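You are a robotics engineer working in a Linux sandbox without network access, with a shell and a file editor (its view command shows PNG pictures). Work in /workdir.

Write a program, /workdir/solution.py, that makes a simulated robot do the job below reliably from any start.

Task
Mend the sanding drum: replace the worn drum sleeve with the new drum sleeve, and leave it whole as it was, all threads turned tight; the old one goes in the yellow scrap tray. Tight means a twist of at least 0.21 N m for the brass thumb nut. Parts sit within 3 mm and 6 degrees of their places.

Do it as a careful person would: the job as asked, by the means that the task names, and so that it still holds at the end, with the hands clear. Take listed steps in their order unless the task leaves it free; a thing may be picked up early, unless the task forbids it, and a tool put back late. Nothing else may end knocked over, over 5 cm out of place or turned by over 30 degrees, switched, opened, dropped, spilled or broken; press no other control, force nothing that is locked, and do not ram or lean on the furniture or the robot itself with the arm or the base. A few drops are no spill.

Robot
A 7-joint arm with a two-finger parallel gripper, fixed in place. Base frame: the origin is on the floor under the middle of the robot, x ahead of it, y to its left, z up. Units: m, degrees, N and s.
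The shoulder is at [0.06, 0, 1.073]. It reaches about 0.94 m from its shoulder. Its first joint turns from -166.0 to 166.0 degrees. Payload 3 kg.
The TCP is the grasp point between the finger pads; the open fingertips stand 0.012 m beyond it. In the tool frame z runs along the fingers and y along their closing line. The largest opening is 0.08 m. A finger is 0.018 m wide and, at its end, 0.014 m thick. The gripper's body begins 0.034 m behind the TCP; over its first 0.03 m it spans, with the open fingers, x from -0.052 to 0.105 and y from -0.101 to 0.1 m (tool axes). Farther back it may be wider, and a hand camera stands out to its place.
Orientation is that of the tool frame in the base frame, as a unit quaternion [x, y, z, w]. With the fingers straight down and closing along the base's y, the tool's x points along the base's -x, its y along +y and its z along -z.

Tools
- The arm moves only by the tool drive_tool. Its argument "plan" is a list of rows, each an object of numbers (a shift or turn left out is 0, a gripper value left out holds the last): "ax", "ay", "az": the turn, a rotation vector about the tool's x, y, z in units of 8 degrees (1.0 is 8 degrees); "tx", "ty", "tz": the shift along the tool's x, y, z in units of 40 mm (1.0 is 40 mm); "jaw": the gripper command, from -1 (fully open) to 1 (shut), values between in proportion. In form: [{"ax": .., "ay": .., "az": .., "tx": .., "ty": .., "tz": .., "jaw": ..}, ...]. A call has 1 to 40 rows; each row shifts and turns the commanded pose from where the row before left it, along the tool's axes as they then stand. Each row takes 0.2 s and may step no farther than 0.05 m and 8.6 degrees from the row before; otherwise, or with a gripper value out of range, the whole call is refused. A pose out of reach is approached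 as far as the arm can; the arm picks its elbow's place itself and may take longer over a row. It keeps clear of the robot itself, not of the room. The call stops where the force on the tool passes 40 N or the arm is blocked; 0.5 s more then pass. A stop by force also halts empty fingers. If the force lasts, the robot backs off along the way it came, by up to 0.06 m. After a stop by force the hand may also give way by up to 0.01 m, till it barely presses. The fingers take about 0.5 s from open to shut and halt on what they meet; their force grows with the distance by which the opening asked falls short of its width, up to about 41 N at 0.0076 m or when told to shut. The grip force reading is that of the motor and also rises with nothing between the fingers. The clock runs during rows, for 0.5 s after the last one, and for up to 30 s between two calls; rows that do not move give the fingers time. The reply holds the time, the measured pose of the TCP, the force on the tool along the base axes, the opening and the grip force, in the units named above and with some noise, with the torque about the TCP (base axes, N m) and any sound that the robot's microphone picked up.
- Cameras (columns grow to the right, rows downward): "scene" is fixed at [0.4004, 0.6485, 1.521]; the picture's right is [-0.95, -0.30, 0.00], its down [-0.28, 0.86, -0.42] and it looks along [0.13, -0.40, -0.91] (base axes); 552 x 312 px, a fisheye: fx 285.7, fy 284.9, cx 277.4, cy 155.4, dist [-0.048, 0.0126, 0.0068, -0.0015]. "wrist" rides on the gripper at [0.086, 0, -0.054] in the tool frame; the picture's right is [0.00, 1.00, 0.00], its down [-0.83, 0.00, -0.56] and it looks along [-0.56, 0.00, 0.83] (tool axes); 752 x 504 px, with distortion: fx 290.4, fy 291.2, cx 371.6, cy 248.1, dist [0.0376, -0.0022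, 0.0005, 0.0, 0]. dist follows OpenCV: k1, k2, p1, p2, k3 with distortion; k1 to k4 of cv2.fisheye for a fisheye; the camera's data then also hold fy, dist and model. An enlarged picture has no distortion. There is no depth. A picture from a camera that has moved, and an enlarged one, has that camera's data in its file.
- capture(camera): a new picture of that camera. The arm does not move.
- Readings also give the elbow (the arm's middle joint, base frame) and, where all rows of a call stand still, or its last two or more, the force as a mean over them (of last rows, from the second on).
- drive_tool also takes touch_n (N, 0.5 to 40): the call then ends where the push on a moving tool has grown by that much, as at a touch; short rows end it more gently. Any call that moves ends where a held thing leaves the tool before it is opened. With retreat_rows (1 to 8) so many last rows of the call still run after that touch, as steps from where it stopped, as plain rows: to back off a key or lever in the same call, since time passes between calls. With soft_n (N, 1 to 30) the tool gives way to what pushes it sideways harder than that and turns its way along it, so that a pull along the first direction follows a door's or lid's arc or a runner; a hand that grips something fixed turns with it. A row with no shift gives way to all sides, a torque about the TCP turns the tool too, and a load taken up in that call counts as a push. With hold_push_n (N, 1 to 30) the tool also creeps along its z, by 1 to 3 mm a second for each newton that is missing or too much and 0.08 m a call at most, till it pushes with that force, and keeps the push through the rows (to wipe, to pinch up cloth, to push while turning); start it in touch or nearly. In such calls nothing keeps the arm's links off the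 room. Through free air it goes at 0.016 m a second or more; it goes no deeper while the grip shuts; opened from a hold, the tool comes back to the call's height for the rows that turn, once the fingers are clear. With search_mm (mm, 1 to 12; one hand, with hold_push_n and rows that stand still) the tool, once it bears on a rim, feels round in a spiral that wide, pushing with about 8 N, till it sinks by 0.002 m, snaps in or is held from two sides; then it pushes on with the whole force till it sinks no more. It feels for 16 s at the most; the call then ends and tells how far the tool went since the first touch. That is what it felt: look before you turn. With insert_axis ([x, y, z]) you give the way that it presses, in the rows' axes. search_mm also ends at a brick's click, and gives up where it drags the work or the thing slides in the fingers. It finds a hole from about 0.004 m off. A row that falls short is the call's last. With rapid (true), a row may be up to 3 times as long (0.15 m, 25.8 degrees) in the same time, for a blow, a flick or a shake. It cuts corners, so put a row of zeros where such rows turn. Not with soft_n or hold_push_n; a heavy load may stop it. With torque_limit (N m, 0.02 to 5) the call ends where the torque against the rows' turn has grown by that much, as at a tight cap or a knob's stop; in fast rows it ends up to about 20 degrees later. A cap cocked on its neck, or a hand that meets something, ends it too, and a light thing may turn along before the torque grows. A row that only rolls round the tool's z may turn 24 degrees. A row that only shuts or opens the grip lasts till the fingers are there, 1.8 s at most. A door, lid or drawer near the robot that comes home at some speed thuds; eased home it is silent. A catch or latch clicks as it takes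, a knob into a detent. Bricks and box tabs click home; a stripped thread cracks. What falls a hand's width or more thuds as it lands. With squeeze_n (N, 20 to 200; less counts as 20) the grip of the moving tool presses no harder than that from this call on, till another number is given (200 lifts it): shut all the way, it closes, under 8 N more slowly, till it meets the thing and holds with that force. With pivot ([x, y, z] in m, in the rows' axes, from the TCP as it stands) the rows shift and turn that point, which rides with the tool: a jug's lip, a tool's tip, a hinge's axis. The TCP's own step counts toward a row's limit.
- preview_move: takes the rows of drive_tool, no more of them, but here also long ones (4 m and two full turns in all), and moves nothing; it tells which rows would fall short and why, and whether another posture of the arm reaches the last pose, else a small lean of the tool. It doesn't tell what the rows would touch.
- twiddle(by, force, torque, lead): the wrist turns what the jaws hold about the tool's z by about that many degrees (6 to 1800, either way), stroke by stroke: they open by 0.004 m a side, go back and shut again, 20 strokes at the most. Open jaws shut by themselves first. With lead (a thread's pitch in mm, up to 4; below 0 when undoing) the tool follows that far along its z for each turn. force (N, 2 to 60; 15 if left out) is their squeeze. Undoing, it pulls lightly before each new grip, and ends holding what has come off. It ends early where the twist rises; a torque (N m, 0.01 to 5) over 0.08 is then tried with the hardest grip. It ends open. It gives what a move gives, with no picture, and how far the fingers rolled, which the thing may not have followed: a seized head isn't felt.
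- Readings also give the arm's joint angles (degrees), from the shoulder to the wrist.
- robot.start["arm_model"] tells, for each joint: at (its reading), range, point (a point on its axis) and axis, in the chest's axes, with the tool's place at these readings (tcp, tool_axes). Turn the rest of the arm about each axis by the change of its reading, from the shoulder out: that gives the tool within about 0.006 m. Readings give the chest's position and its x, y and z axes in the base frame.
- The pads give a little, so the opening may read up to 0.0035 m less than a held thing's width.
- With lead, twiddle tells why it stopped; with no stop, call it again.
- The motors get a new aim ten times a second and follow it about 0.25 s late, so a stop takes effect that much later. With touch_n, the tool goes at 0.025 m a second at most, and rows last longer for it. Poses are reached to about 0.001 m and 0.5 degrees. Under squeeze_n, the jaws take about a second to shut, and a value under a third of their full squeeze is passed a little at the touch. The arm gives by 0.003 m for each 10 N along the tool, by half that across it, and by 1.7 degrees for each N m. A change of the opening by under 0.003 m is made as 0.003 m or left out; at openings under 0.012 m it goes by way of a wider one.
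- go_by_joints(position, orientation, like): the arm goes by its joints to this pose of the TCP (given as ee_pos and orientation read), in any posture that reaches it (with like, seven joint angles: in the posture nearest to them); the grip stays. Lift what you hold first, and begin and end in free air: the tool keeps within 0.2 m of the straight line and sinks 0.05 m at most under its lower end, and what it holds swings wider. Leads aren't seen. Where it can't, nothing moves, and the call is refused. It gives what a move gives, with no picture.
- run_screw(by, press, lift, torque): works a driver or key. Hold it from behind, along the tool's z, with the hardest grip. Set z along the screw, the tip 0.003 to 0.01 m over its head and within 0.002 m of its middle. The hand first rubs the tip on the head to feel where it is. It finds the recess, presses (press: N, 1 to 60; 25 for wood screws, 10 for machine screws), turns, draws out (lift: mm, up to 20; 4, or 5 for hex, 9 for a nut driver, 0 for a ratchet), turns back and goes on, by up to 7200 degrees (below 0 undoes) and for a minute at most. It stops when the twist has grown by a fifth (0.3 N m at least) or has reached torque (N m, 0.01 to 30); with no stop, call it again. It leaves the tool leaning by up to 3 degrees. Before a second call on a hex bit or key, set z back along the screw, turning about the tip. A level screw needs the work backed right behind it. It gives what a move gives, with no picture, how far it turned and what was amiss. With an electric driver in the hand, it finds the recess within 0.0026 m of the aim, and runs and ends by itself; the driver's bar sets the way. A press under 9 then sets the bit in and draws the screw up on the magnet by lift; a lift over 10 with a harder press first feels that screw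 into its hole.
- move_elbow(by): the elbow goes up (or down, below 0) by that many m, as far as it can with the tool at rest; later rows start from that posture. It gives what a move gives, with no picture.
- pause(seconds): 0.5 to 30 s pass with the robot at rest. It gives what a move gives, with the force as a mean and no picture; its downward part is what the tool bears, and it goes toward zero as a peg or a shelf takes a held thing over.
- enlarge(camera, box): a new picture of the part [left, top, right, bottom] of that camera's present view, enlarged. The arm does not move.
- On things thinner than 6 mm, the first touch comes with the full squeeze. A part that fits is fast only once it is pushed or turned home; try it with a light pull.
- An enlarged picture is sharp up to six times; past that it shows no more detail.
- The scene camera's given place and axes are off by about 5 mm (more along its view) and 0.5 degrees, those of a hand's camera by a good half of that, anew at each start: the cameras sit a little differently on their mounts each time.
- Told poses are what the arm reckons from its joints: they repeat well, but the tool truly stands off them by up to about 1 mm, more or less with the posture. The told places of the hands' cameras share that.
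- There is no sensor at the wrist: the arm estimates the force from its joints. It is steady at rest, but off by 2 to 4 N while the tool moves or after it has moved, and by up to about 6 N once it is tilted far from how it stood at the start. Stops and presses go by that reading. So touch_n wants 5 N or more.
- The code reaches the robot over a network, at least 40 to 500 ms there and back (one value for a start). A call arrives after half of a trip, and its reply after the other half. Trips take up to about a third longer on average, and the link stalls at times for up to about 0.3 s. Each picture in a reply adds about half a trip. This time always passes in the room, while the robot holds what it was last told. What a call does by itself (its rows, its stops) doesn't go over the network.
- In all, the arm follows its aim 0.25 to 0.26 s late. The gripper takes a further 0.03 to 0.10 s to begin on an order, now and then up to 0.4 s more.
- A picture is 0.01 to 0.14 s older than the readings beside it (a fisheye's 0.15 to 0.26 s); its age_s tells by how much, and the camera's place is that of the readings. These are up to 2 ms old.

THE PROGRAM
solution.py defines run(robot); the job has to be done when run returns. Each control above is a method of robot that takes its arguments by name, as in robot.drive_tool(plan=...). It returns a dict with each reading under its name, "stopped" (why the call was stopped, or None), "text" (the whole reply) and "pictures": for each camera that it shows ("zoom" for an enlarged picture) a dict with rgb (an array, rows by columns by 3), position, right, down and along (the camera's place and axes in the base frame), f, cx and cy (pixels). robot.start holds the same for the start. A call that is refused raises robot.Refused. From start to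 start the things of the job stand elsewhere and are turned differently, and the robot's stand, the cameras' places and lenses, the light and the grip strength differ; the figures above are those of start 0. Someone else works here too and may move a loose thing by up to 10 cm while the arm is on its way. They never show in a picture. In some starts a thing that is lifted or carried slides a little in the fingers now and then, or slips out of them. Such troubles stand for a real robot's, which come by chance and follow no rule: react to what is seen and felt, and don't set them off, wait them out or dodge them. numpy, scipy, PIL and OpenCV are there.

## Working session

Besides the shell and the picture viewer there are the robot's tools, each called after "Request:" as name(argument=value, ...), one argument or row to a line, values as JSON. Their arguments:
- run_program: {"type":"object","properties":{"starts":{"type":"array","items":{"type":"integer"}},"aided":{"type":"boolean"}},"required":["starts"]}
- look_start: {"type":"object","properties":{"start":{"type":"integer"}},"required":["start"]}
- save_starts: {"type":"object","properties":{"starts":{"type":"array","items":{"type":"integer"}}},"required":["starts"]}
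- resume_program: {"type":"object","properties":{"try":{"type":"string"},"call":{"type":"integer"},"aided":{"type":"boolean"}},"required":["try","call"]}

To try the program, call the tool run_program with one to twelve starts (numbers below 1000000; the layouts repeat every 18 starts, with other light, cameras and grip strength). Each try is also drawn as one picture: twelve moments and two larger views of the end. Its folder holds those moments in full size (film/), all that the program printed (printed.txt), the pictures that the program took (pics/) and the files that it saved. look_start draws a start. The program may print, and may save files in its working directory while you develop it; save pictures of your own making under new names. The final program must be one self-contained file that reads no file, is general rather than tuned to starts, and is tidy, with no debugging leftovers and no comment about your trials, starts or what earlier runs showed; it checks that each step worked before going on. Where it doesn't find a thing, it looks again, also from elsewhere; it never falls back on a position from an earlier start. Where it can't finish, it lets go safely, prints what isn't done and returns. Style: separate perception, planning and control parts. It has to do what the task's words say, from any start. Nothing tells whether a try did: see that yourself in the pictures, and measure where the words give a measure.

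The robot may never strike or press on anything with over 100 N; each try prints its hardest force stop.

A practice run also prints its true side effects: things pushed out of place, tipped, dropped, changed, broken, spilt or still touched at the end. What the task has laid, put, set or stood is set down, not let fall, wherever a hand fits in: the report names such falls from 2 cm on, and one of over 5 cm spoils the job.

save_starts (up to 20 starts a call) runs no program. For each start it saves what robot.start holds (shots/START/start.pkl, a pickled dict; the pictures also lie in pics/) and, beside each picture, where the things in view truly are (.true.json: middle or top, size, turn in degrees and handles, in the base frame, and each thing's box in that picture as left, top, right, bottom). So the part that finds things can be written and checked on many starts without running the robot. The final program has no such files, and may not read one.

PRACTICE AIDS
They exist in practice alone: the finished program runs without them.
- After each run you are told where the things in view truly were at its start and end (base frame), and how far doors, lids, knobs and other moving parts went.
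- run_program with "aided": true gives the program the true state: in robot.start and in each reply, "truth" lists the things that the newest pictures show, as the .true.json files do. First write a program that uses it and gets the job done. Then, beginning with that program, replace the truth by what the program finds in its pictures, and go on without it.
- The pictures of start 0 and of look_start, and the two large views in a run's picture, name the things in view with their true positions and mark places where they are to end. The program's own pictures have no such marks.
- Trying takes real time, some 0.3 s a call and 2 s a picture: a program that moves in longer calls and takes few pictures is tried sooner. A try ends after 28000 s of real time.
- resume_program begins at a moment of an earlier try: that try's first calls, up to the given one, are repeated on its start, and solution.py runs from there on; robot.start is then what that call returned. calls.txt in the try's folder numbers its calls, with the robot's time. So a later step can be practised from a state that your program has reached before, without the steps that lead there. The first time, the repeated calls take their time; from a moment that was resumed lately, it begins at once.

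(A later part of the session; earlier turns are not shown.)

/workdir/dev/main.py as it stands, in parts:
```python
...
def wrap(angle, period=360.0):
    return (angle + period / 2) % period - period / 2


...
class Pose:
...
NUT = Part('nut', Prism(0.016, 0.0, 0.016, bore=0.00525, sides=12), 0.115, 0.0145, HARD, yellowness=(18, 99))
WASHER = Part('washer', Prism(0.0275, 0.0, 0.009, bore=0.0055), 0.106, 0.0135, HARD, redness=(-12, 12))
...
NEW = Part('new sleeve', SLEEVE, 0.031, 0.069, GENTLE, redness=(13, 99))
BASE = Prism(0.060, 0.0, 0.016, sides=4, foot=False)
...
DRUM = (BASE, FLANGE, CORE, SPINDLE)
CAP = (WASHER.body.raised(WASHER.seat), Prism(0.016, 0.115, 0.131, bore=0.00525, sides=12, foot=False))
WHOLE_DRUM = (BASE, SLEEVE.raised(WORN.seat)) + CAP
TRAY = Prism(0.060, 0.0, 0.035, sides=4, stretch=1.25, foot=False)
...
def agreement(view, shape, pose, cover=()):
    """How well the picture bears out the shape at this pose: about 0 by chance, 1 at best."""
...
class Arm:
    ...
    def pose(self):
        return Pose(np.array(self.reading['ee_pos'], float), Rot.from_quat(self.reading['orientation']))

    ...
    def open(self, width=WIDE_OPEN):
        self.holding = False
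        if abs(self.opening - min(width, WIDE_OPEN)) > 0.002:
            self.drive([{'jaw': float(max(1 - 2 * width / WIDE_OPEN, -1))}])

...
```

```bash
cd /workdir && sed -n 420,1100p dev/main.py
```

```text
    pose = fit_part(view, part, guess, 0.004, 0.004, tilts=True)
    for swing in (6, -6, 14, -14, 24, -24):
        if pose is not None and agreement(view, part.shape, pose) > 0.8:
            break
        swung = view.tool * Pose(np.zeros(3), Rot.from_euler('y', swing, degrees=True)) * view.tool.inv() * guess
        other = fit_part(view, part, swung, 0.008, 0.008, tilts=True)
        found = [p for p in (pose, other) if p is not None]
        pose = max(found, key=lambda p: agreement(view, part.shape, p), default=None)
    return pose


def blobs(channel, thresholds):
    """Convex outlines of the patches in which a colour channel passes each of the thresholds."""
    for threshold in thresholds:
        mask = cv2.morphologyEx((channel > threshold).astype(np.uint8), cv2.MORPH_OPEN, np.ones((3, 3), np.uint8))
        for contour in cv2.findContours(mask, cv2.RETR_EXTERNAL, cv2.CHAIN_APPROX_SIMPLE)[0]:
            if cv2.contourArea(contour) > 400:
                yield cv2.convexHull(contour)[:, 0].astype(float)


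def rectangle_on_level(view, hull, z):
    """Middle, length, width, yaw and filled share of a patch taken to lie at the height z."""
    points = view.on_level(hull, z)
    if points is None:
        return None
    flat = points[:, :2].astype(np.float32)
    middle, (length, width), yaw = cv2.minAreaRect(flat)
    if width > length:
        length, width, yaw = width, length, yaw + 90
    return np.append(middle, z), length, width, yaw, cv2.contourArea(flat) / max(length * width, 1e-9)


def detect_drum(view):
    """The assembled drum, found by its blue square base, whose size gives its distance."""
    guesses = []
    for hull in blobs(-view.lab[..., 2], range(20, -9, -4)):
        found = rectangle_on_level(view, hull, view.camera.p[2] - 0.3)
        if found is None or found[1] > 1.35 * found[2] or found[4] < 0.8:
            continue
        middle, _, width, yaw, _ = found
        top = view.camera.p + (middle - view.camera.p) * 2 * BASE.radius / width
        known = any(np.linalg.norm(g.p + BASE.high * UP - top) < 0.012 for g in guesses)
        if 0.15 < np.linalg.norm(top - view.camera.p) < 0.9 and not known:
            guesses.append(upright(top - BASE.high * UP, yaw))
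    return fit(view, WHOLE_DRUM, guesses, SHIFT + SPIN, 0.02, 0.03)


def detect_tray(view, level, cover=()):
    """The yellow tray, standing at about the height level."""
    guesses = []
    for hull in blobs(view.lab[..., 2] - view.lab[..., 1], range(46, 21, -6)):
        found = rectangle_on_level(view, hull, level + TRAY.high)
        if found is not None and 0.125 < found[1] < 0.2 and 0.1 < found[2] < 0.165 and found[4] > 0.8:
            if not any(apart(g.p, found[0]) < 0.005 for g in guesses):
                guesses.append(upright(found[0] - TRAY.high * UP, found[3]))
    return fit(view, (TRAY,), guesses, SHIFT + SPIN, 0.02, 0.02, cover, least=0.55)


def ground_plan(view, middle, z, cell=0.0015, half=0.42):
    """The picture as seen from straight above on the level z: points, colours, and what is shown."""
    side = np.arange(-half, half, cell)
    points = np.stack(np.meshgrid(side + middle[0], side + middle[1], [z]), -1)[:, :, 0]
    return points, sample(view.lab, view.project(points)), view.shows(points)


def detect_standing(view, part, middle, levels, cover=()):
    """A part that stands on one of the levels, found by the ring of its top."""
    cell = 0.0015
    reach = int(part.body.radius / cell) + 3
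    x, y = np.meshgrid(*[np.arange(-reach, reach + 1.0)] * 2)
    r = np.maximum(np.hypot(x, y), 1)
    ring = np.exp(-0.5 * (r - part.body.radius / cell) ** 2)
    ring /= ring.sum()
    candidates = []
    for level in levels:
        points, lab, shown = ground_plan(view, middle, level + part.height, cell)
        field = edge_directions(lab) * shown[..., None]
        votes = (cv2.filter2D(field[..., 0], -1, ring * (x * x - y * y) / r ** 2)
                 + cv2.filter2D(field[..., 1], -1, ring * 2 * x * y / r ** 2))
        peaks = (votes > 0.3) & (votes == cv2.dilate(votes, np.ones((9, 9), np.uint8)))
        candidates += [(v, upright(p - part.height * UP)) for v, p in zip(votes[peaks], points[peaks])]
    candidates = [c[1] for c in sorted(candidates, key=lambda c: -c[0]) if has_colour(view, part, c[1])]
    found = [fit_part(view, part, guess, 0.004, 0.006, cover) for guess in candidates[:8]]
    found = [(agreement(view, part.shape, pose, cover), pose) for pose in found if pose is not None]
    return [pose for _, pose in sorted(found, key=lambda f: -f[0])]


def clutter(view, spot, radius=0.045):
    """How much of the ground round a spot is edges, or is not shown."""
    _, lab, shown = ground_plan(view, spot, spot[2], 0.002, radius)
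    busy = np.linalg.norm(edge_directions(lab), axis=2) > 0.7
    return float(np.mean(busy) + 0.1 * np.mean(~shown))


def solve_mount(sightings, height):
    """The camera's error on its mount, from sightings of one point whose height is known.

    Each sighting is the told camera pose and the point in the camera's frame.
    Gives the correction, the point, and the worst sideways misfit.
    """
    def mount(x):
        return Pose(x[:3], Rot.from_rotvec(x[3:6]))

    def errors(x):
        return np.array([(told * mount(x)).apply(seen) - [x[6], x[7], height] for told, seen in sightings])

    def misfit(x):
        return np.concatenate([(errors(x) / [2e-4, 2e-4, 5e-4]).ravel(), x[:3] / 0.004, x[3:6] / 0.006])

    first = np.mean([told.apply(seen) for told, seen in sightings], axis=0)
    x = least_squares(misfit, np.append(np.zeros(6), first[:2]), x_scale=1e-3).x
    return mount(x), np.append(x[6:], height), np.abs(errors(x)[:, :2]).max()


class Eye:
    """Takes pictures with the hand camera."""

    def __init__(self, robot, arm):
        self.robot, self.arm = robot, arm
        picture = robot.start['pictures']['wrist']
        self.camera_in_tool = arm.pose.inv() * told_camera(picture)
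        self.mount = Pose(np.zeros(3), Rot.identity())
        self.first = self.view(picture)

    def view(self, picture):
        return View(picture, self.camera_in_tool, self.arm.opening, self.mount)

    def wide(self):
        return self.view(self.robot.capture(camera='wrist')['pictures']['wrist'])

    def close(self, things, margin=0.012):
        """An enlarged picture of some (shape, pose) pairs."""
        points = np.vstack([pose.apply(rim(prism.radius + margin, z, prism.sides, prism.stretch)[0])
                            for shape, pose in things for prism in shape for z in (prism.low, prism.high)])
        px = self.first.project(points, self.arm.pose * self.camera_in_tool * self.mount)
        size = np.array(self.first.rgb.shape[1::-1])
        half = np.clip((px.max(0) - px.min(0)) / 2, size / 7, size / 2)
        middle = np.clip((px.max(0) + px.min(0)) / 2, half, size - half)
        box = [int(v) for v in np.append(middle - half, middle + half)]
        return self.view(self.robot.enlarge(camera='wrist', box=box)['pictures']['zoom'])


# ====================================================================== planning

def hand(position, yaw, lean=0.0):
    """A tool pose with the fingers down. The camera looks towards yaw, and the fingers lean that way."""
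    turn = Rot.from_euler('z', yaw, degrees=True) * Rot.from_euler('y', 180 - lean, degrees=True)
    return Pose(np.array(position, float), turn)


def hand_points(opening):
    """Points on the underside of the fingers, the gripper's body and the camera (tool frame)."""
    points = [(x, y, -0.034) for x in np.linspace(-0.052, 0.105, 17) for y in np.linspace(-0.1, 0.1, 21)]
    for side in (-1, 1):
        for x in (-0.009, 0.009):
            points += [(x, side * (opening / 2 + y), FINGERTIP) for y in (0.0, 0.007, 0.014)]
            points += [(x, side * (opening / 2 + 0.018 + 0.04 * k), -0.006 - 0.028 * k) for k in np.linspace(0, 1, 6)]
    return np.array(points)


def clearance(tool, opening, obstacles):
    """The least room between the hand, come down from above, and (shape, pose) obstacles."""
    points = tool.apply(hand_points(opening))
    room = np.inf
    for shape, pose in obstacles:
        local = pose.local(points)
        for prism in shape:
            if prism.sides == 4:
                beside = (np.abs(local[:, :2]) - [prism.radius * prism.stretch, prism.radius]).max(1)
            else:
                beside = np.linalg.norm(local[:, :2], axis=1) - prism.radius
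            past = local[:, 2] - prism.high
            if pose.tilt > 45:
                past = np.maximum(past, prism.low - local[:, 2])
            room = min(room, np.maximum(beside, past).min())
    return room


class Reach:
    """What the arm can reach without being stretched straight."""
    ARM, WRIST_OFFSET, HAND = 0.692, 0.088, 0.207

    def __init__(self, start):
        self.shoulder = np.array(start['chest position']) + start['arm_model']['point'][1]

    def facing(self, point):
        return bearing(point - self.shoulder)

    def spare(self, tool):
        to_flange = tool.p - self.HAND * tool.axis - self.shoulder
        along = to_flange @ tool.axis
        across = np.sqrt(max(to_flange @ to_flange - along ** 2, 0))
        return self.ARM - np.hypot(along, across - self.WRIST_OFFSET)

    def within(self, tool):
        """The pose itself, or the same drawn in towards the shoulder till it can be reached."""
        while self.spare(tool) < 0:
            tool = tool.shifted(-0.005 * direction(self.facing(tool.p)))
        return tool


def plan_hand(reach, point, opening, obstacles, top, leans, flats=None):
    """The best hand pose at a point: in reach up to the height top, clear of obstacles, little turned."""
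    ahead = reach.facing(point)
    yaws = ahead + np.arange(-90, 151, 10.0)
    if flats is not None:
        yaws = ahead + wrap(flats - ahead, FLAT) + np.arange(-90, 151, FLAT)

    def cost(choice):
        yaw, lean = choice
        tool = hand(point, yaw, lean)
        spare = min(reach.spare(tool), reach.spare(tool.at_height(top)))
        room = clearance(tool, opening, obstacles)
        return abs(yaw - ahead) / 30 + lean / 5 + 1000 * max(-spare, 0) + 1000 * max(0.015 - room, 0)

    return hand(point, *min(((yaw, lean) for yaw in yaws for lean in leans), key=cost))


def plan_parking(view, drum, front, others):
    """Free spots on the bench in front of the kit board, the best first."""
    ahead, aside = direction(front), direction(front + 90)
    spots = [drum.p + a * ahead + b * aside - BOARD_THICKNESS * UP
             for a in (0.18, 0.21, 0.24) for b in np.arange(-0.18, 0.181, 0.03)]

    def cost(spot):
        crowding = sum(max(0.13 - apart(spot, other), 0) for other in others)
        return 5 * clutter(view, spot) + 10 * crowding + apart(spot, drum.p)

    return sorted(spots, key=cost)


def stood_up(pose):
    """The same pose with its axis turned to the vertical by the shortest way."""
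    return Pose(pose.p, Rot.align_vectors([UP], [pose.axis])[0] * pose.R)


# ======================================================================= control

class Arm:
    """Moves the tool by straight lines and keeps track of the commanded pose."""
    STEP, TURN, ROLL = 0.04, 8.0, 22.5

    def __init__(self, robot):
        self.robot = robot
        self.reading = robot.start
        self.aim = self.pose
        self.holding = False

    @property
    def pose(self):
        return Pose(np.array(self.reading['ee_pos'], float), Rot.from_quat(self.reading['orientation']))

    @property
    def opening(self):
        return self.reading['gripper_width']

    @property
    def twist(self):
        """The torque that resists a clockwise turn, as seen from above."""
        return self.reading['ft_torque'][2]

    def drive(self, rows, **options):
        """Run rows; gives the reason if they were stopped."""
        for first in range(0, len(rows), 40):
            self.reading = self.robot.drive_tool(plan=rows[first:first + 40], **options)
            if self.reading['stopped']:
                self.aim = self.pose
                return self.reading['stopped']
        return None

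    def rows(self, start, goal, step):
        turn = (start.R.inv() * goal.R).as_rotvec(degrees=True)
        shift = goal.p - start.p
        count = int(np.ceil(max(np.linalg.norm(shift) / step, np.linalg.norm(turn) / self.TURN, 1)))
        rows = []
        for k in range(count):
            now = start.R * Rot.from_rotvec(turn * k / count, degrees=True)
            values = np.append(now.inv().apply(shift) / 0.04, turn / 8) / count
            rows.append(dict(zip(('tx', 'ty', 'tz', 'ax', 'ay', 'az'), map(float, values))))
        return rows

    def follow(self, goals, step, **options):
        rows = []
        for goal in goals:
            rows += self.rows(self.aim, goal, step)
            self.aim = goal
        stopped = self.drive(rows, **options)
        if self.holding and self.opening < self.holding - 0.006:
            self.holding = False
            raise Trouble('the part has slipped out of the fingers')
        return stopped

    def move(self, *goals, step=STEP):
        """Through free air."""
        stopped = self.follow(goals, step)
        if stopped:
            raise Trouble(f'the arm was stopped: {stopped}')
        if np.linalg.norm(self.pose.p - goals[-1].p) > 0.008:
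            self.aim = self.pose
            raise Trouble('the arm fell short of its goal')

    def settle(self, goal, step=STEP, within=0.0004):
        """Move to a pose and trim off the error that is left."""
        self.move(goal, step=step)
        for _ in range(4):
            error = self.pose.p - goal.p
            turn = (goal.R.inv() * self.pose.R).as_rotvec()
            if np.linalg.norm(error * [1, 1, 0.6]) < within and np.degrees(np.linalg.norm(turn)) < 0.5:
                break
            self.aim = goal.nudged(0.7 * np.append(error, turn))
            self.move(goal)

    def feel(self, goal, push=6, step=0.003):
        """Move till something is met; True if so. Only a stop that repeats counts."""
        last = None
        for _ in range(6):
            if not self.follow([goal], step, touch_n=push):
                return False
            if last is not None and np.linalg.norm(self.pose.p - last) < 0.001:
                break
            last = self.pose.p
        return True

    def roll(self, angle, rate=ROLL, rise=0.0, **options):
        """Turn about the vertical tool axis, counter-clockwise from above; True if it was stopped."""
        count = int(np.ceil(abs(angle) / rate))
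        rows = [{'az': float(-angle / count / 8)} for _ in range(count)]
        if rise:
            rows.insert(count // 2, {'tz': float(-rise / 0.04)})
        self.aim = self.aim.turned(angle).shifted(rise * UP)
        return bool(self.drive(rows, **options))

    def rest(self):
        self.drive([{}, {}])

    def open(self, width=WIDE_OPEN):
        self.holding = False
        if abs(self.opening - min(width, WIDE_OPEN)) > 0.002:
< truncated lines 339-360 >
...rm)
        self.reach = Reach(robot.start)
        self.drum = None
        self.tray = None
        self.overview = None
        self.where = {}        # last known pose of each part
        self.held = None
        self.grasp = None      # the held part's pose in the tool frame

    def steps(self):
        return [('find and measure the drum', self.measure_drum),
                ('find the new sleeve and the tray', self.survey),
                ('unscrew the nut', self.unscrew),
                ('take the nut off', lambda: self.park(NUT)),
                ('take the washer off', lambda: self.park(WASHER)),
                ('put the worn sleeve in the scrap tray', self.scrap),
                ('fit the new sleeve', lambda: self.fit_on(NEW)),
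                ('fit the washer', lambda: self.fit_on(WASHER)),
                ('start the nut on its thread', self.start_nut),
                ('turn the nut tight', self.tighten),
                ('check the result', self.inspect)]

    def attempt(self, step):
        for _ in range(self.ATTEMPTS):
            try:
                return step()
            except Trouble as trouble:
                print(f'  trouble: {trouble}')
                self.let_go()
        raise GiveUp('it failed too often')

    # ---- what is where

    @property
    def ahead(self):
        return self.reach.facing(self.drum.p)

    @property
    def levels(self):
        board = self.drum.p[2]
        return board - BOARD_THICKNESS, board, board + BASE.high

    def seat(self, part):
        return self.drum.shifted(part.seat * UP)

    def on_drum(self, part):
        return part is not self.held and part in self.where and apart(self.where[part].p, self.drum.p) < 0.008

    def things(self, but=None):
        """(shape, pose) of the parts that stand about or sit on the drum."""
        return [(part.shape, pose) for part, pose in self.where.items() if part not in (but, self.held)]

    def obstacles(self, but=None):
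        return self.things(but) + [(DRUM, self.drum)] + ([((TRAY,), self.tray)] if self.tray else [])

    def cover(self, view, but=None):
        """What may hide something else in a picture."""
        in_hand = [(self.held.shape, view.tool * self.grasp)] if self.held not in (None, but) else []
        return self.things(but) + in_hand

    def set_drum(self, pose, keep=None):
        """Note a new pose of the drum, and move the parts on it along."""
        for part in [part for part in self.where if self.on_drum(part) and part is not keep]:
            self.where[part] = pose * self.drum.inv() * self.where[part]
        self.drum = pose

    # ---- getting about

    def safe_height(self):
        hanging = self.held.hold if self.held else FINGERTIP
        return self.drum.p[2] + SPINDLE_TOP + 0.012 + hanging + 0.018

    def travel(self, goal):
        """Up, across above everything, and down to a pose."""
        start = self.arm.aim
        step = 0.025 if self.held else Arm.STEP
        z = max(self.safe_height(), min(start.p[2], goal.p[2]))
        if apart(start.p, goal.p) < 0.02:
            z = max(start.p[2], goal.p[2])
        start, over = start.at_height(max(z, start.p[2])), goal.at_height(max(z, goal.p[2]))
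        turn = wrap(goal.yaw - self.reach.facing(goal.p) - 45) - wrap(start.yaw - self.reach.facing(start.p) - 45)
        half_way = [Pose((start.p + over.p) / 2, start.turned(turn / 2).R)] if abs(turn) > 120 else []
        self.arm.move(*[self.reach.within(p) for p in [start] + half_way + [over]], goal, step=step)

    def look_from_above(self, point, back=0.14, height=0.29, yaw=None):
        yaw = self.reach.facing(point) if yaw is None else yaw
        position = point - back * direction(yaw)
        self.travel(self.reach.within(hand(np.append(position[:2], self.drum.p[2] + height), yaw)))
        return self.eye.wide()

    def vantages(self, point):
        """Wide pictures of the bench round a point, each from somewhere else."""
        facing = self.reach.facing(point)
        yield self.look_from_above(point)
        for turn in (50, -50):
            yield self.look_from_above(point, 0.08, 0.25, facing + turn)
        for along, aside in ((0, 0), (0, 0.2), (0, -0.2), (-0.2, 0.15), (-0.2, -0.15)):
            yield self.look_from_above(self.drum.p + along * direction(self.ahead) + aside * direction(self.ahead + 90))
        yield self.look_from_above(self.drum.p, -0.02, 0.25, self.ahead + 150)

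    # ---- finding things

    def find_drum(self):
        def views():
            yield self.eye.wide() if self.drum else self.eye.first
            now = self.reach.facing(self.arm.pose.p)
            height = self.reach.shoulder[2]
            self.arm.move(self.arm.aim.at_height(max(self.arm.aim.p[2], height)))
            for yaw in sorted(range(-100, 101, 40), key=lambda y: abs(y - 20)):
                arc = np.linspace(now, yaw, int(abs(yaw - now) / 25) + 2)[1:]
                self.arm.move(*[hand(self.reach.shoulder + 0.42 * direction(a), a, 10) for a in arc])
                now = yaw
                yield self.eye.wide()

        for view in views():
            found = detect_drum(view)
            if found is not None:
                self.drum = found
                return
        raise Trouble('the drum is not to be seen')

    def sight_cap(self, tool):
        """The washer and the nut from one tool pose: the told camera, and where the camera sees them."""
        self.travel(tool)
        view = self.eye.close([(CAP, self.drum)], 0.02)
        cap = fit(view, CAP, [self.drum.turned(a) for a in (0, 10, -10)], SHIFT + SPIN, 0.02, 0.015)
        if cap is None:
            raise Trouble('the nut is not where the drum was seen')
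        self.drum = Pose(cap.p, self.drum.R)
        top = cap.p + (NUT.seat + NUT.height) * UP
        return view.told, view.camera.local(top)

    def measure_drum(self):
        """Find the drum and learn the camera's error: see the nut from several sides, then touch it."""
        self.find_drum()
        closer = detect_drum(self.look_from_above(self.drum.p, 0.08, 0.28))
        if closer is None:
            raise Trouble('the drum is not where it was seen')
        self.drum = closer
        top = NUT.seat + NUT.height
        sightings = []
        for height, turn in ((0.09, 0), (0.035, -70), (0.035, 10), (0.035, 90)):
            sightings.append(self.sight_cap(hand(self.drum.p + (top + height) * UP, self.ahead + turn)))
        _, point, misfit = solve_mount(sightings, self.drum.p[2] + top)
        if misfit > 0.001:
            raise Trouble('the views of the nut do not agree')
        self.arm.move(hand(point + 0.03 * UP, self.ahead))
        self.arm.shut()
        if not self.arm.feel(self.arm.aim.shifted(-0.035 * UP), push=5, step=0.002):
            raise Trouble('the nut was not felt')
        height = self.arm.pose.p[2] - FINGERTIP
        self.arm.move(hand(point + 0.06 * UP, self.ahead))
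        self.arm.open()
        self.eye.mount, point, _ = solve_mount(sightings, height)
        self.drum = Pose(point - top * UP, self.drum.R)
        self.where = {part: self.seat(part) for part in (WORN, WASHER, NUT)}

    def survey(self):
        self.overview = self.look_from_above(self.drum.p, 0.17, 0.3)
        self.tray = detect_tray(self.overview, self.drum.p[2], self.things())
        self.search(NEW, self.overview)
        if self.tray is None:
            self.find_tray()

    def find_tray(self):
        for view in self.vantages(self.tray.p if self.tray else self.drum.p):
            found = detect_tray(view, self.drum.p[2], self.cover(view))
            if found is not None:
                self.tray = found
                return
        raise Trouble('the scrap tray is not to be seen')

    def spot(self, part, view):
        """Note where a part stands, if a wide picture shows it."""
        levels = self.levels + (self.seat(part).p[2],)
        for pose in detect_standing(view, part, self.drum.p, levels, self.cover(view, part)):
            others = [p for other, p in self.where.items() if other is not part and not self.on_drum(other)]
            on_spindle = apart(pose.p, self.drum.p) < 0.01
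            supported = abs(pose.p[2] - self.seat(part).p[2]) < 0.016 if on_spindle else pose.p[2] < levels[2] + 0.01
            if supported and pose.p[2] > levels[0] - 0.01 and all(apart(pose.p, p.p) > 0.02 for p in others):
                self.where[part] = pose
                return True
        return False

    def search(self, part, view=None):
        if view is not None and self.spot(part, view):
            return
        for view in self.vantages(self.where.get(part, self.drum).p):
            if self.spot(part, view):
                return
        raise Trouble(f'the {part.name} is not to be seen')

    def see_drum(self, view):
        """Bring the drum's pose up to date from a close picture; False if it is not there."""
        found = fit(view, DRUM, [self.drum.turned(a) for a in (0, 5, -5)], LEVEL + SPIN, 0.006, 0, self.cover(view), 0.5)
        if found is not None:
            self.set_drum(found)
        return found is not None

    def refind_drum(self):
        for view in self.vantages(self.drum.p):
            in_hand = self.cover(view)[len(self.things()):]
            guesses = [upright(found[0] - BASE.high * UP, self.drum.yaw + wrap(found[3] - self.drum.yaw, 90))
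                       for found in (rectangle_on_level(view, hull, self.levels[2])
                                     for hull in blobs(-view.lab[..., 2], range(20, -9, -4)))
                       if found is not None and 0.1 < found[2] and found[1] < 0.16]
            found = fit(view, (BASE,), guesses, LEVEL + SPIN, 0.02, 0, in_hand)
            if found is not None:
                self.set_drum(found)
                return
        raise Trouble('the drum is not to be seen')

    def see(self, part, span=0.012, rise=0.006):
        """Bring a part's pose up to date from a close picture; False if it is not there."""
        things = [(part.shape, self.where[part])]
        view = self.eye.close(things, span + 0.004)
        found = fit_part(view, part, self.where[part], span, rise, self.cover(view, part))
        if found is not None:
            self.where[part] = found
        return found is not None

    def see_grasp(self, view):
        found = fit_held(view, self.held, view.tool * self.grasp)
        if found is None:
            raise Trouble(f'the {self.held.name} does not sit well in the fingers')
        self.grasp = view.tool.inv() * found

    # ---- taking and putting down

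    def opening_for(self, part):
        return min(part.width + 0.02, WIDE_OPEN)

    def plan_grip(self, part, lean=None):
        pose = self.where[part]
        point = pose.p + part.hold * UP
        if lean is not None and self.on_drum(part):
            return hand(point, self.ahead, lean)
        leans = range(lean or 0, 31, 5) if part.body is SLEEVE else (0,)
        obstacles = [] if self.on_drum(part) else self.obstacles(part)
        top = self.safe_height() + part.hold - FINGERTIP
        return plan_hand(self.reach, point, self.opening_for(part), obstacles, top, leans,
                         pose.yaw if part.body.sides else None)

    def take(self, part, lean=None):
        """Look at a part, grip it and lift it clear."""
        if self.held is part:
            return
        self.arm.open(self.opening_for(part))
        for _ in range(4):
            before = self.where[part]
            over = max(part.height + 0.025 - part.hold + FINGERTIP, 0.05 * (self.on_drum(part) and part is WORN))
            self.travel(self.plan_grip(part, lean).shifted(over * UP))
            if not self.see(part):
                self.search(part)
            elif np.linalg.norm(self.where[part].p - before.p) < 0.008:
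                break
        else:
            raise Trouble(f'the {part.name} is not to be found')
        grip = self.plan_grip(part, lean)
        self.travel(grip.shifted(over * UP))
        if self.arm.feel(grip.shifted(0.004 * UP), step=0.005):
            raise Trouble(f'the fingers met something at the {part.name}')
        self.arm.settle(grip, within=0.0005)
        self.arm.grip(part)
        self.lift(part)

    def lift(self, part):
        rise = 0.015
        if self.on_drum(part):
            rise = self.drum.p[2] + SPINDLE_TOP + 0.008 - self.where[part].p[2]
        self.held, self.grasp = part, self.arm.pose.inv() * self.where[part]
        if self.arm.feel(self.arm.aim.shifted(rise * UP), push=8, step=0.005):
            raise Trouble(f'the {part.name} does not come free')

    def check_grasp(self):
        self.see_grasp(self.eye.close([(self.held.shape, self.arm.pose * self.grasp)]))

    def tool_for(self, position, yaw):
        """The tool pose, looking towards yaw, that stands the held part upright at a position."""
        part = stood_up(self.arm.aim * self.grasp)
        tool = Pose(position, part.R) * self.grasp.inv()
        return Pose(position, part.turned(yaw - tool.yaw).R) * self.grasp.inv()

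    def release(self):
        part = self.held
        self.where[part] = self.arm.pose * self.grasp
        self.held = None
        self.arm.open(self.opening_for(part))
        return part

    def back_off(self, part):
        top = max(self.where[part].p[2] + part.height, self.drum.p[2] + SPINDLE_TOP * self.on_drum(part))
        self.arm.move(self.arm.aim.at_height(top + FINGERTIP + 0.02), step=0.015)

    def set_down(self, position, yaw):
        """Stand the held part at a position, feeling for the ground, and see that it stays there."""
        self.travel(self.tool_for(position + 0.02 * UP, yaw))
        self.check_grasp()
        self.arm.move(self.tool_for(position + 0.008 * UP, yaw), step=0.01)
        if not self.arm.feel(self.arm.aim.shifted(-0.02 * UP), push=5, step=0.002):
            raise Trouble('no ground was felt')
        part = self.release()
        self.back_off(part)
        if not self.see(part):
            raise Trouble(f'the {part.name} does not stand where it was put')

    def free_spot(self):
        front = self.drum.yaw + 90 * round(wrap(self.ahead + 180 - self.drum.yaw) / 90)
        others = [pose.p for _, pose in self.things()]
        spot = plan_parking(self.overview, self.drum, front, others)[0]
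        return spot, self.reach.facing(spot)

    def let_go(self):
        """Get to a safe state: nothing in the hand, and the hand above everything."""
        try:
            if self.held is not None and self.arm.holding:
                part = self.held
                below = self.arm.pose * self.grasp
                if apart(below.p, self.drum.p) < 0.008 and below.p[2] < self.drum.p[2] + SPINDLE_TOP - 0.003:
                    self.arm.feel(self.arm.aim.shifted((self.seat(part).p[2] - below.p[2]) * UP))
                else:
                    spot, yaw = self.free_spot()
```

```bash
cd /workdir && sed -n 752,785p dev/main.py; echo ......; sed -n 1090,1335p dev/main.py
```

```text
    def rest(self):
        self.drive([{}, {}])

    def open(self, width=WIDE_OPEN):
        self.holding = False
        if abs(self.opening - min(width, WIDE_OPEN)) > 0.002:
            self.drive([{'jaw': float(max(1 - 2 * width / WIDE_OPEN, -1))}])

    def shut(self, squeeze=HARD):
        self.drive([{'jaw': 1}], squeeze_n=squeeze)

    def grip(self, part):
        self.shut(part.squeeze)
        if not -0.004 < self.opening - part.width < 0.003:
            self.open(part.width + 0.02)
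            raise Trouble(f'the fingers did not shut on the {part.name}')
        self.holding = part.width


# ======================================================================= the job

class Job:
    ATTEMPTS = 5
    STROKE = 180.0

    def __init__(self, robot):
        self.arm = Arm(robot)
        self.eye = Eye(robot, self.arm)
        self.reach = Reach(robot.start)
        self.drum = None
        self.tray = None
        self.overview = None
        self.where = {}        # last known pose of each part
        self.held = None
......

    def let_go(self):
        """Get to a safe state: nothing in the hand, and the hand above everything."""
        try:
            if self.held is not None and self.arm.holding:
                part = self.held
                below = self.arm.pose * self.grasp
                if apart(below.p, self.drum.p) < 0.008 and below.p[2] < self.drum.p[2] + SPINDLE_TOP - 0.003:
                    self.arm.feel(self.arm.aim.shifted((self.seat(part).p[2] - below.p[2]) * UP))
                else:
                    spot, yaw = self.free_spot()
                    self.travel(self.tool_for(spot + 0.03 * UP, yaw))
                    self.arm.feel(self.arm.aim.shifted(-0.06 * UP), push=5)
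                self.release()
        except Trouble as trouble:
            print(f'  trouble: {trouble}')
        if self.held is not None and not self.arm.holding:
            self.where[self.held] = upright(np.append(self.arm.pose.p[:2], self.where[self.held].p[2]))
            self.held = None
        if self.held is None:
            self.arm.open()
        if self.drum is not None:
            self.arm.follow([self.arm.aim.at_height(max(self.arm.aim.p[2], self.safe_height()))], 0.015)

    def park(self, part):
        self.take(part)
        self.set_down(*self.free_spot())

    def plan_drop_off(self, leans):
        point = self.tray.p + (TRAY_FLOOR + WORN.hold) * UP
        top = self.safe_height() + (0 if self.held else WORN.hold - FINGERTIP)
        return plan_hand(self.reach, point, WIDE_OPEN, self.obstacles(WORN), top, leans)

    def scrap(self):
        tool = self.plan_drop_off(range(0, 31, 5))
        lean = round(180 - tool.tilt)
        self.take(WORN, lean)
        for _ in range(3):
            before = self.tray
            self.travel(self.reach.within(hand(self.tray.p + 0.23 * UP + 0.03 * direction(tool.yaw), tool.yaw, lean)))
            view = self.eye.wide()
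            found = detect_tray(view, self.drum.p[2], self.cover(view))
            if found is None:
                self.find_tray()
            else:
                self.tray = found
                if apart(found.p, before.p) < 0.015:
                    break
            tool = self.plan_drop_off((lean,))
        else:
            raise Trouble('the scrap tray is not to be found')
        self.check_grasp()
        floor = self.tray.p + TRAY_FLOOR * UP
        wanted = self.tool_for(floor, tool.yaw)
        self.set_down(floor + self.reach.within(wanted).p - wanted.p, tool.yaw)
        if not self.in_tray(WORN):
            raise Trouble('the worn sleeve is not in the tray')

    def in_tray(self, part):
        middle = self.tray.local(self.where[part].apply(part.height / 2 * UP))
        return (np.abs(middle) < [TRAY.radius * TRAY.stretch - 0.02, TRAY.radius - 0.02, 0.048]).all()

    # ---- putting on the drum

    def line_up(self, yaw):
        """Bring the held part upright just over the spindle, measuring both in one picture."""
        part = self.held
        for _ in range(4):
            before = self.drum
            self.travel(self.tool_for(self.drum.p + (SPINDLE_TOP + 0.03) * UP, yaw))
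            view = self.eye.close([(DRUM, self.drum), (part.shape, self.arm.pose * self.grasp)], 0.006)
            self.see_grasp(view)
            if not self.see_drum(view):
                self.refind_drum()
            elif apart(before.p, self.drum.p) < 0.003 and (view.tool * self.grasp).tilt < 3:
                break
        else:
            raise Trouble('the drum is not to be found')
        entry = CORE.high + 0.002 if part.body is SLEEVE else SPINDLE_TOP
        self.arm.move(self.tool_for(self.drum.p + (entry + 0.006) * UP, yaw), step=0.01)
        self.check_grasp()
        self.arm.settle(self.tool_for(self.drum.p + (entry + 0.003) * UP, yaw), within=0.0003)

    def lower_on(self, depth, yaw):
        """Lower the held part over the spindle till its underside is at a height over the drum's."""
        for _ in range(3):
            self.line_up(yaw)
            self.arm.feel(self.tool_for(self.drum.p + (depth - 0.004) * UP, yaw), step=0.003)
            self.check_grasp()
            if (self.arm.pose * self.grasp).p[2] - self.drum.p[2] < depth + 0.002:
                return
            self.arm.move(self.tool_for(self.drum.p + (SPINDLE_TOP + 0.01) * UP, yaw), step=0.01)
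        raise Trouble(f'the {self.held.name} does not go on')

    def seated(self, part):
        """Look whether a part sits in its place on the drum."""
        self.travel(hand(self.drum.p + (SPINDLE_TOP + 0.045) * UP, self.ahead))
        view = self.eye.close([(DRUM, self.drum)], 0.006)
        if not self.see_drum(view):
            return False
        found = fit_part(view, part, self.seat(part), 0.004, 0.006, self.cover(view, part), tilts=True)
        if found is None:
            return False
        self.where[part] = stood_up(found)
        error = found.p - self.seat(part).p
        return np.linalg.norm(error[:2]) < 0.002 and abs(error[2]) < 0.0015 and found.tilt < 3

    def fit_on(self, part):
        self.take(part)
        self.lower_on(part.seat, self.ahead)
        self.back_off(self.release())
        if not self.seated(part):
            raise Trouble(f'the {part.name} does not sit in its place')

    # ---- the thread

    def nut_gap(self):
        return self.where[NUT].p[2] - self.seat(NUT).p[2]

    def stroke_start(self, sense):
        """Where a stroke begins, so that it stays in the middle of the wrist's range."""
        return self.ahead + 35 - sense * self.STROKE / 2

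    def grip_nut(self, sense):
        """Wind the open hand back, look at the nut, and grip it by two flats."""
        def grip_pose():
            nut, start = self.where[NUT], self.stroke_start(sense)
            return hand(nut.p + NUT.hold * UP, start + wrap(nut.yaw - start, FLAT))

        self.arm.open(NUT.width + 0.014)
        if np.linalg.norm(self.arm.pose.p - grip_pose().p) > 0.004:
            self.travel(grip_pose().shifted(0.03 * UP))
            if not self.see(NUT):
                self.refind_drum()
                raise Trouble('the nut is not where it was')
            if self.arm.feel(grip_pose(), step=0.005):
                raise Trouble('the fingers met something at the nut')
        else:
            middle = self.stroke_start(0)
            back = wrap(grip_pose().yaw - middle) - wrap(self.arm.aim.yaw - middle)
            if abs(back) > 1:
                self.arm.roll(back)
        if not self.see(NUT, 0.003, 0.002):
            raise Trouble('the nut is not to be seen between the fingers')
        self.set_drum(Pose(np.append(self.where[NUT].p[:2], self.drum.p[2]), self.drum.R), keep=NUT)
        off = self.arm.pose.inv() * grip_pose()
        if np.linalg.norm(off.p) > 0.0005 or np.degrees(off.R.magnitude()) > 2:
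            self.arm.settle(grip_pose(), within=0.0005)
        self.arm.grip(NUT)

    def turn_nut(self, angle, **options):
        """Turn the gripped nut, following its thread; True if the turn was stopped."""
        before = self.arm.pose.yaw
        stopped = self.arm.roll(angle, rise=angle / 360 * PITCH if abs(angle) > 60 else 0.0, **options)
        turned = angle + wrap(self.arm.pose.yaw - before - angle) if not stopped else wrap(self.arm.pose.yaw - before - angle / 2) + angle / 2
        self.where[NUT] = self.where[NUT].turned(turned).shifted(turned / 360 * PITCH * UP)
        return stopped

    def unscrew(self):
        """Turn the nut till it has stopped rising, and lift it off."""
        gaps = []
        for _ in range(30):
            self.grip_nut(+1)
            gaps.append(self.nut_gap())
            if len(gaps) > 2 and gaps[-1] - gaps[-3] < PITCH / 2.5:
                if gaps[-1] < 0.004:
                    raise Trouble('the nut does not come undone')
                return self.lift(NUT)
            if gaps[-1] < 0.0007:
                self.turn_nut(FLAT, rate=5)
                self.turn_nut(self.STROKE - FLAT)
            else:
                self.turn_nut(self.STROKE)
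        raise Trouble('the nut does not come off')

    def start_nut(self):
        """Set the nut on the spindle and turn it, pressing lightly, till the thread draws it down."""
        self.take(NUT)
        self.lower_on(NUT.seat + 0.0095, self.stroke_start(-1))
        self.where[NUT] = stood_up(self.arm.pose * self.grasp)
        self.held = None
        first = self.nut_gap()
        for _ in range(5):
            self.arm.aim = self.arm.pose
            self.arm.move(self.arm.aim.shifted(-0.001 * UP))
            self.turn_nut(-self.STROKE, rate=15, torque_limit=0.4)
            self.grip_nut(-1)
            if self.nut_gap() < first - 0.8 * PITCH:
                return
        raise Trouble('the nut does not take its thread')

    def tighten(self):
        """Run the nut down, then ease it onto its seat till the twist is well over what is asked."""
        for _ in range(30):
            if not self.arm.holding:
                self.grip_nut(-1)
            free_run = FLAT * np.floor((self.nut_gap() - 0.0005) / PITCH * 360 / FLAT)
            turned = float(np.clip(free_run, 0, self.STROKE))
            stopped = turned > 0 and self.turn_nut(-turned, torque_limit=0.4)
            if turned < self.STROKE or stopped:
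                if self.ease_home(self.STROKE - turned + FLAT * stopped):
                    return
            self.arm.open(NUT.width + 0.014)
        raise Trouble('the nut does not get tight')

    def ease_home(self, room):
        """Turn slowly by at most room; True once the nut has borne the twist wanted."""
        self.arm.rest()
        idle, width = self.arm.twist, self.arm.opening
        while room > 0:
            loaded = self.arm.twist - idle > 0.2
            angle = 4.0 if loaded else 16.0
            self.turn_nut(-angle, rate=2 if loaded else 4, torque_limit=0.3)
            room -= angle
            width = min(width, self.arm.opening)
            if self.arm.twist - idle > 0.4 or self.arm.opening - width > 0.0003:
                self.arm.rest()
                twist = self.arm.twist
                self.arm.open(NUT.width + 0.014)
                self.arm.rest()
                return twist - self.arm.twist > 0.28
        return False

    def inspect(self):
        self.arm.open()
        self.back_off(NUT)
        if not self.seated(NUT):
            raise GiveUp('the nut does not sit on the washer')
        self.arm.move(self.reach.within(self.arm.aim.shifted(0.1 * UP - 0.1 * direction(self.ahead))))


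def run(robot):
    job = Job(robot)
    steps = job.steps()
    for number, (name, step) in enumerate(steps):
        print(name)
        try:
            job.attempt(step)
        except (GiveUp, robot.Refused) as reason:
            job.let_go()
            print(f'Stopped: {reason}. Not done: ' + '; '.join(name for name, _ in steps[number:]) + '.')
            return
    print('Done: the new sleeve is on, the nut is tight and the worn sleeve is in the scrap tray.')
```

```bash
cd /workdir && ls runs | tail -5 && ls runs/013_start8 2>/dev/null | head -20; python3 -c "
import json,glob
f=sorted(glob.glob('shots/1/pics/*wrist*.true.json'))[0]
print(open(f).read()[:2500])
"; cat dev/mont.py
```

```text
013_start2
013_start5
013_start7
013_start8
013_start9
calls.txt
film
film.png
pics
printed.txt
recs.pkl
solution.py
{"time_s": 0.0, "things": [{"name": "new drum sleeve", "centre": [0.617, 0.44, 0.794], "size": [0.054, 0.053, 0.074], "yaw": -17.0, "tilt": 0, "foot_top_z": [0.757, 0.831], "box": [356, 348, 387, 401]}, {"name": "clamp washer", "centre": [0.428, 0.597, 0.867], "size": [0.055, 0.052, 0.009], "yaw": -45.0, "tilt": 0, "foot_top_z": [0.863, 0.872], "box": [468, 325, 507, 357]}, {"name": "brass thumb nut", "centre": [0.428, 0.597, 0.88], "size": [0.033, 0.033, 0.016], "yaw": -45.0, "tilt": 0, "foot_top_z": [0.872, 0.888], "box": [478, 338, 500, 363]}, {"name": "worn drum sleeve", "centre": [0.428, 0.597, 0.825], "size": [0.054, 0.053, 0.074], "yaw": -45.0, "tilt": 0, "foot_top_z": [0.788, 0.862], "box": [455, 286, 508, 342]}, {"name": "yellow scrap tray", "top": [0.276, 0.749, 0.761], "size": [0.14, 0.11], "yaw": -45.0}, {"name": "sanding drum", "centre": [0.428, 0.597, 0.821], "size": [0.12, 0.12, 0.129], "yaw": -45.0, "tilt": 0, "foot_top_z": [0.757, 0.886],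 "box": [416, 244, 523, 356]}, {"name": "sanding drum kit board", "centre": [0.428, 0.597, 0.748], "size": [0.62, 0.2, 0.017], "yaw": -45.0, "tilt": 0, "foot_top_z": [0.74, 0.757], "box": [304, 76, 714, 385]}, {"name": "yellow scrap tray", "centre": [0.276, 0.749, 0.774], "size": [0.15, 0.12, 0.035], "yaw": -45.0, "tilt": 0, "foot_top_z": [0.757, 0.792], "box": [531, 125, 710, 271]}]}
import sys,cv2,numpy as np
out=sys.argv[1]; cols=int(sys.argv[2]); sc=float(sys.argv[3]); fs=sys.argv[4:]
ims=[cv2.imread(f) for f in fs]
W=int(max(i.shape[1] for i in ims)*sc);H=int(max(i.shape[0] for i in ims)*sc)
t=[]
for f,i in zip(fs,ims):
    i=cv2.resize(i,None,fx=sc,fy=sc,interpolation=cv2.INTER_AREA)[:H,:W]; c=np.zeros((H,W,3),np.uint8); c[:i.shape[0],:i.shape[1]]=i
    cv2.putText(c,'/'.join(f.split('/')[-3:]).replace('pics/',''),(3,14),0,0.45,(255,255,0),1); t.append(c)
while len(t)%cols: t.append(np.zeros((H,W,3),np.uint8))
cv2.imwrite(out,np.vstack([np.hstack(t[r:r+cols]) for r in range(0,len(t),cols)]))
```

```bash
cd /workdir && cat > dev/wrap.py <<'EOF'


# ---------------------------------------------------------------- DEV WRAPPER
import time as _time, traceback as _tb, functools as _ft
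_LOG = []
_TRUTH = {}
_NAMES = {'nut': 'brass thumb nut', 'washer': 'clamp washer', 'worn sleeve': 'worn drum sleeve', 'new sleeve': 'new drum sleeve'}
_STATE = {'n': 0, 'pics': 0, 'clock': 0.0}
def _log(s):
    _LOG.append(f"[{_STATE['n']:4d} {_STATE['clock']:7.1f}] {s}")
def _f(v, k=4):
    return '[' + ' '.join(f'{x:.{k}f}' for x in v) + ']'
def _note_truth(r):
    for t in r.get('truth', []) or []:
        if 'centre' in t:
            _TRUTH[t['name']] = t
class _Proxy:
    def __init__(self, robot):
        self._r = robot
        self.start = robot.start
        self.Refused = robot.Refused
        _note_truth(robot.start)
    def __getattr__(self, name):
        fn = getattr(self._r, name)
        def call(**kw):
            _STATE['n'] += 1
            r = fn(**kw)
            _STATE['clock'] = r.get('clock', _STATE['clock']) or _STATE['clock']
            _note_truth(r)
            if name == 'drive_tool':
                p = Pose(np.array(r['ee_pos']), Rot.from_quat(r['orientation']))
                opts = {k: v for k, v in kw.items() if k != 'plan'}
                jaw = [row['jaw'] for row in kw['plan'] if 'jaw' in row]
                snd = {k: v for k, v in r.items() if 'sound' in k and v}
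                _log(f"  drive n={len(kw['plan'])} {opts or ''} {'jaw=%.2f' % jaw[0] if jaw else ''} -> {_f(p.p)} yaw {p.yaw:.1f} lean {180-p.tilt:.1f} F{_f(r['wrist_force'],1)} Tz {r['ft_torque'][2]:.2f} w {r['gripper_width']:.4f} g {r['grip_force']:.0f} j7 {r['joint angles'][6]:.0f} {'STOP ' + str(r['stopped']) if r['stopped'] else ''} {snd or ''}")
            else:
                _STATE['pics'] += 1
                _log(f"  {name} pic#{_STATE['pics']} {kw.get('box', '')}")
            return r
        return call
def _cmp(name, pose):
    t = _TRUTH.get(name)
    if t is None or pose is None:
        return ''
    tr = np.array([t['centre'][0], t['centre'][1], t['foot_top_z'][0]])
    return f" err_mm {_f((pose.p - tr) * 1000, 1)} true yaw {t['yaw']} tilt {t['tilt']}"
def _desc(p):
    return 'None' if p is None else f'{_f(p.p)} yaw {p.yaw:.1f} tilt {p.tilt:.1f}'
_fit0 = fit
def fit(view, shape, guesses, free, span, rise=0.0, cover=(), least=0.6):
    t0 = _time.process_time()
    r = _fit0(view, shape, guesses, free, span, rise, cover, least)
    tag = {DRUM: 'DRUM', WHOLE_DRUM: 'WHOLE', CAP: 'CAP', (TRAY,): 'TRAY', NUT.shape: 'NUT', WASHER.shape: 'WASHER', NEW.shape: 'SLEEVE', (BASE,): 'BASE'}.get(shape, '?')
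    name = {'DRUM': 'sanding drum', 'WHOLE': 'sanding drum', 'CAP': 'sanding drum', 'BASE': 'sanding drum', 'TRAY': 'yellow scrap tray', 'NUT': 'brass thumb nut', 'WASHER': 'clamp washer'}.get(tag)
    if tag == 'SLEEVE' and r is not None:
        c = [n for n in ('worn drum sleeve', 'new drum sleeve') if n in _TRUTH]
        name = min(c, key=lambda n: np.linalg.norm(np.array(_TRUTH[n]['centre'][:2]) - r.p[:2]), default=None)
    q = agreement(view, shape, r, cover) if r is not None else 0
    _log(f"    fit {tag} {_desc(r)} q {q:.2f}{_cmp(name, r)} ({_time.process_time()-t0:.1f}s)")
    return r
def _trace(cls, names):
    for n in names:
        def make(n, f):
            @_ft.wraps(f)
            def g(self, *a, **k):
                args = ' '.join(x.name if isinstance(x, Part) else (f'{x:.4g}' if isinstance(x, (int, float)) else '') for x in a)
                _log(f'> {n} {args}')
                try:
                    r = f(self, *a, **k)
                except Exception as e:
                    _log(f'< {n} raised {type(e).__name__}: {e}')
                    raise
                if isinstance(r, (bool, float, np.bool_)):
                    _log(f'< {n} = {r}')
                return r
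            return g
        if hasattr(cls, n):
            setattr(cls, n, make(n, getattr(cls, n)))
_trace(Job, [n for n in vars(Job) if not n.startswith('_') and callable(getattr(Job, n)) and n not in
             ('steps', 'attempt', 'seat', 'on_drum', 'things', 'obstacles', 'cover', 'set_drum', 'safe_height', 'travel', 'opening_for',
              'plan_grip', 'tool_for', 'nut_gap', 'stroke_start', 'vantages', 'in_tray', 'see', 'see_grasp', 'see_drum', 'front')])
_run0 = run
def run(robot):
    try:
        _run0(_Proxy(robot))
    except BaseException:
        print(_tb.format_exc())
        _LOG.append(_tb.format_exc())
    finally:
        open('log.txt', 'w').write('\n'.join(_LOG) + '\n')
        print('calls', _STATE['n'], 'pics', _STATE['pics'], 'clock', _STATE['clock'])
EOF
cat > dev/build.sh <<'EOF'
#!/bin/bash
cd /workdir
if [ "$1" = final ]; then cp dev/main.py solution.py; else cat dev/main.py dev/wrap.py > solution.py; fi
python3 -c "import ast;ast.parse(open('solution.py').read())" && python3 -c "import solution" && echo built
EOF
chmod +x dev/build.sh && dev/build.sh; python3 -c "
import pickle
s=pickle.load(open('shots/1/start.pkl','rb'));print(s.keys()); print(s['text'][:1500])"
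```

```text
built
dict_keys(['stopped', 'text', 'clock', 'ee_pos', 'orientation', 'wrist_force', 'ft_torque', 'gripper_width', 'grip_force', 'joint angles', 'elbow', 'chest position', 'chest axes', 'pictures', 'arm_model'])
clock: 0.0
ee_pos: [0.1869, 0.4428, 1.0666]
orientation: [0.002, 1.0, 0.0, -0.001]
wrist_force: [-0.1, -0.1, -0.2]
ft_torque: [0.02, -0.01, -0.01]
gripper_width: 0.0799
grip_force: 0.1
joint angles: [73.5, -14.5, 0.5, 135.4, 0.3, 59.1, 74.0]
elbow: [0.0599, 0.001, 1.4]
chest position: [-0.0001, 0.0001, 1.0729]
chest axes: [[1.0, -0.0002, 0.0], [0.0002, 1.0, 0.0], [0.0, 0.0, 1.0]]
```

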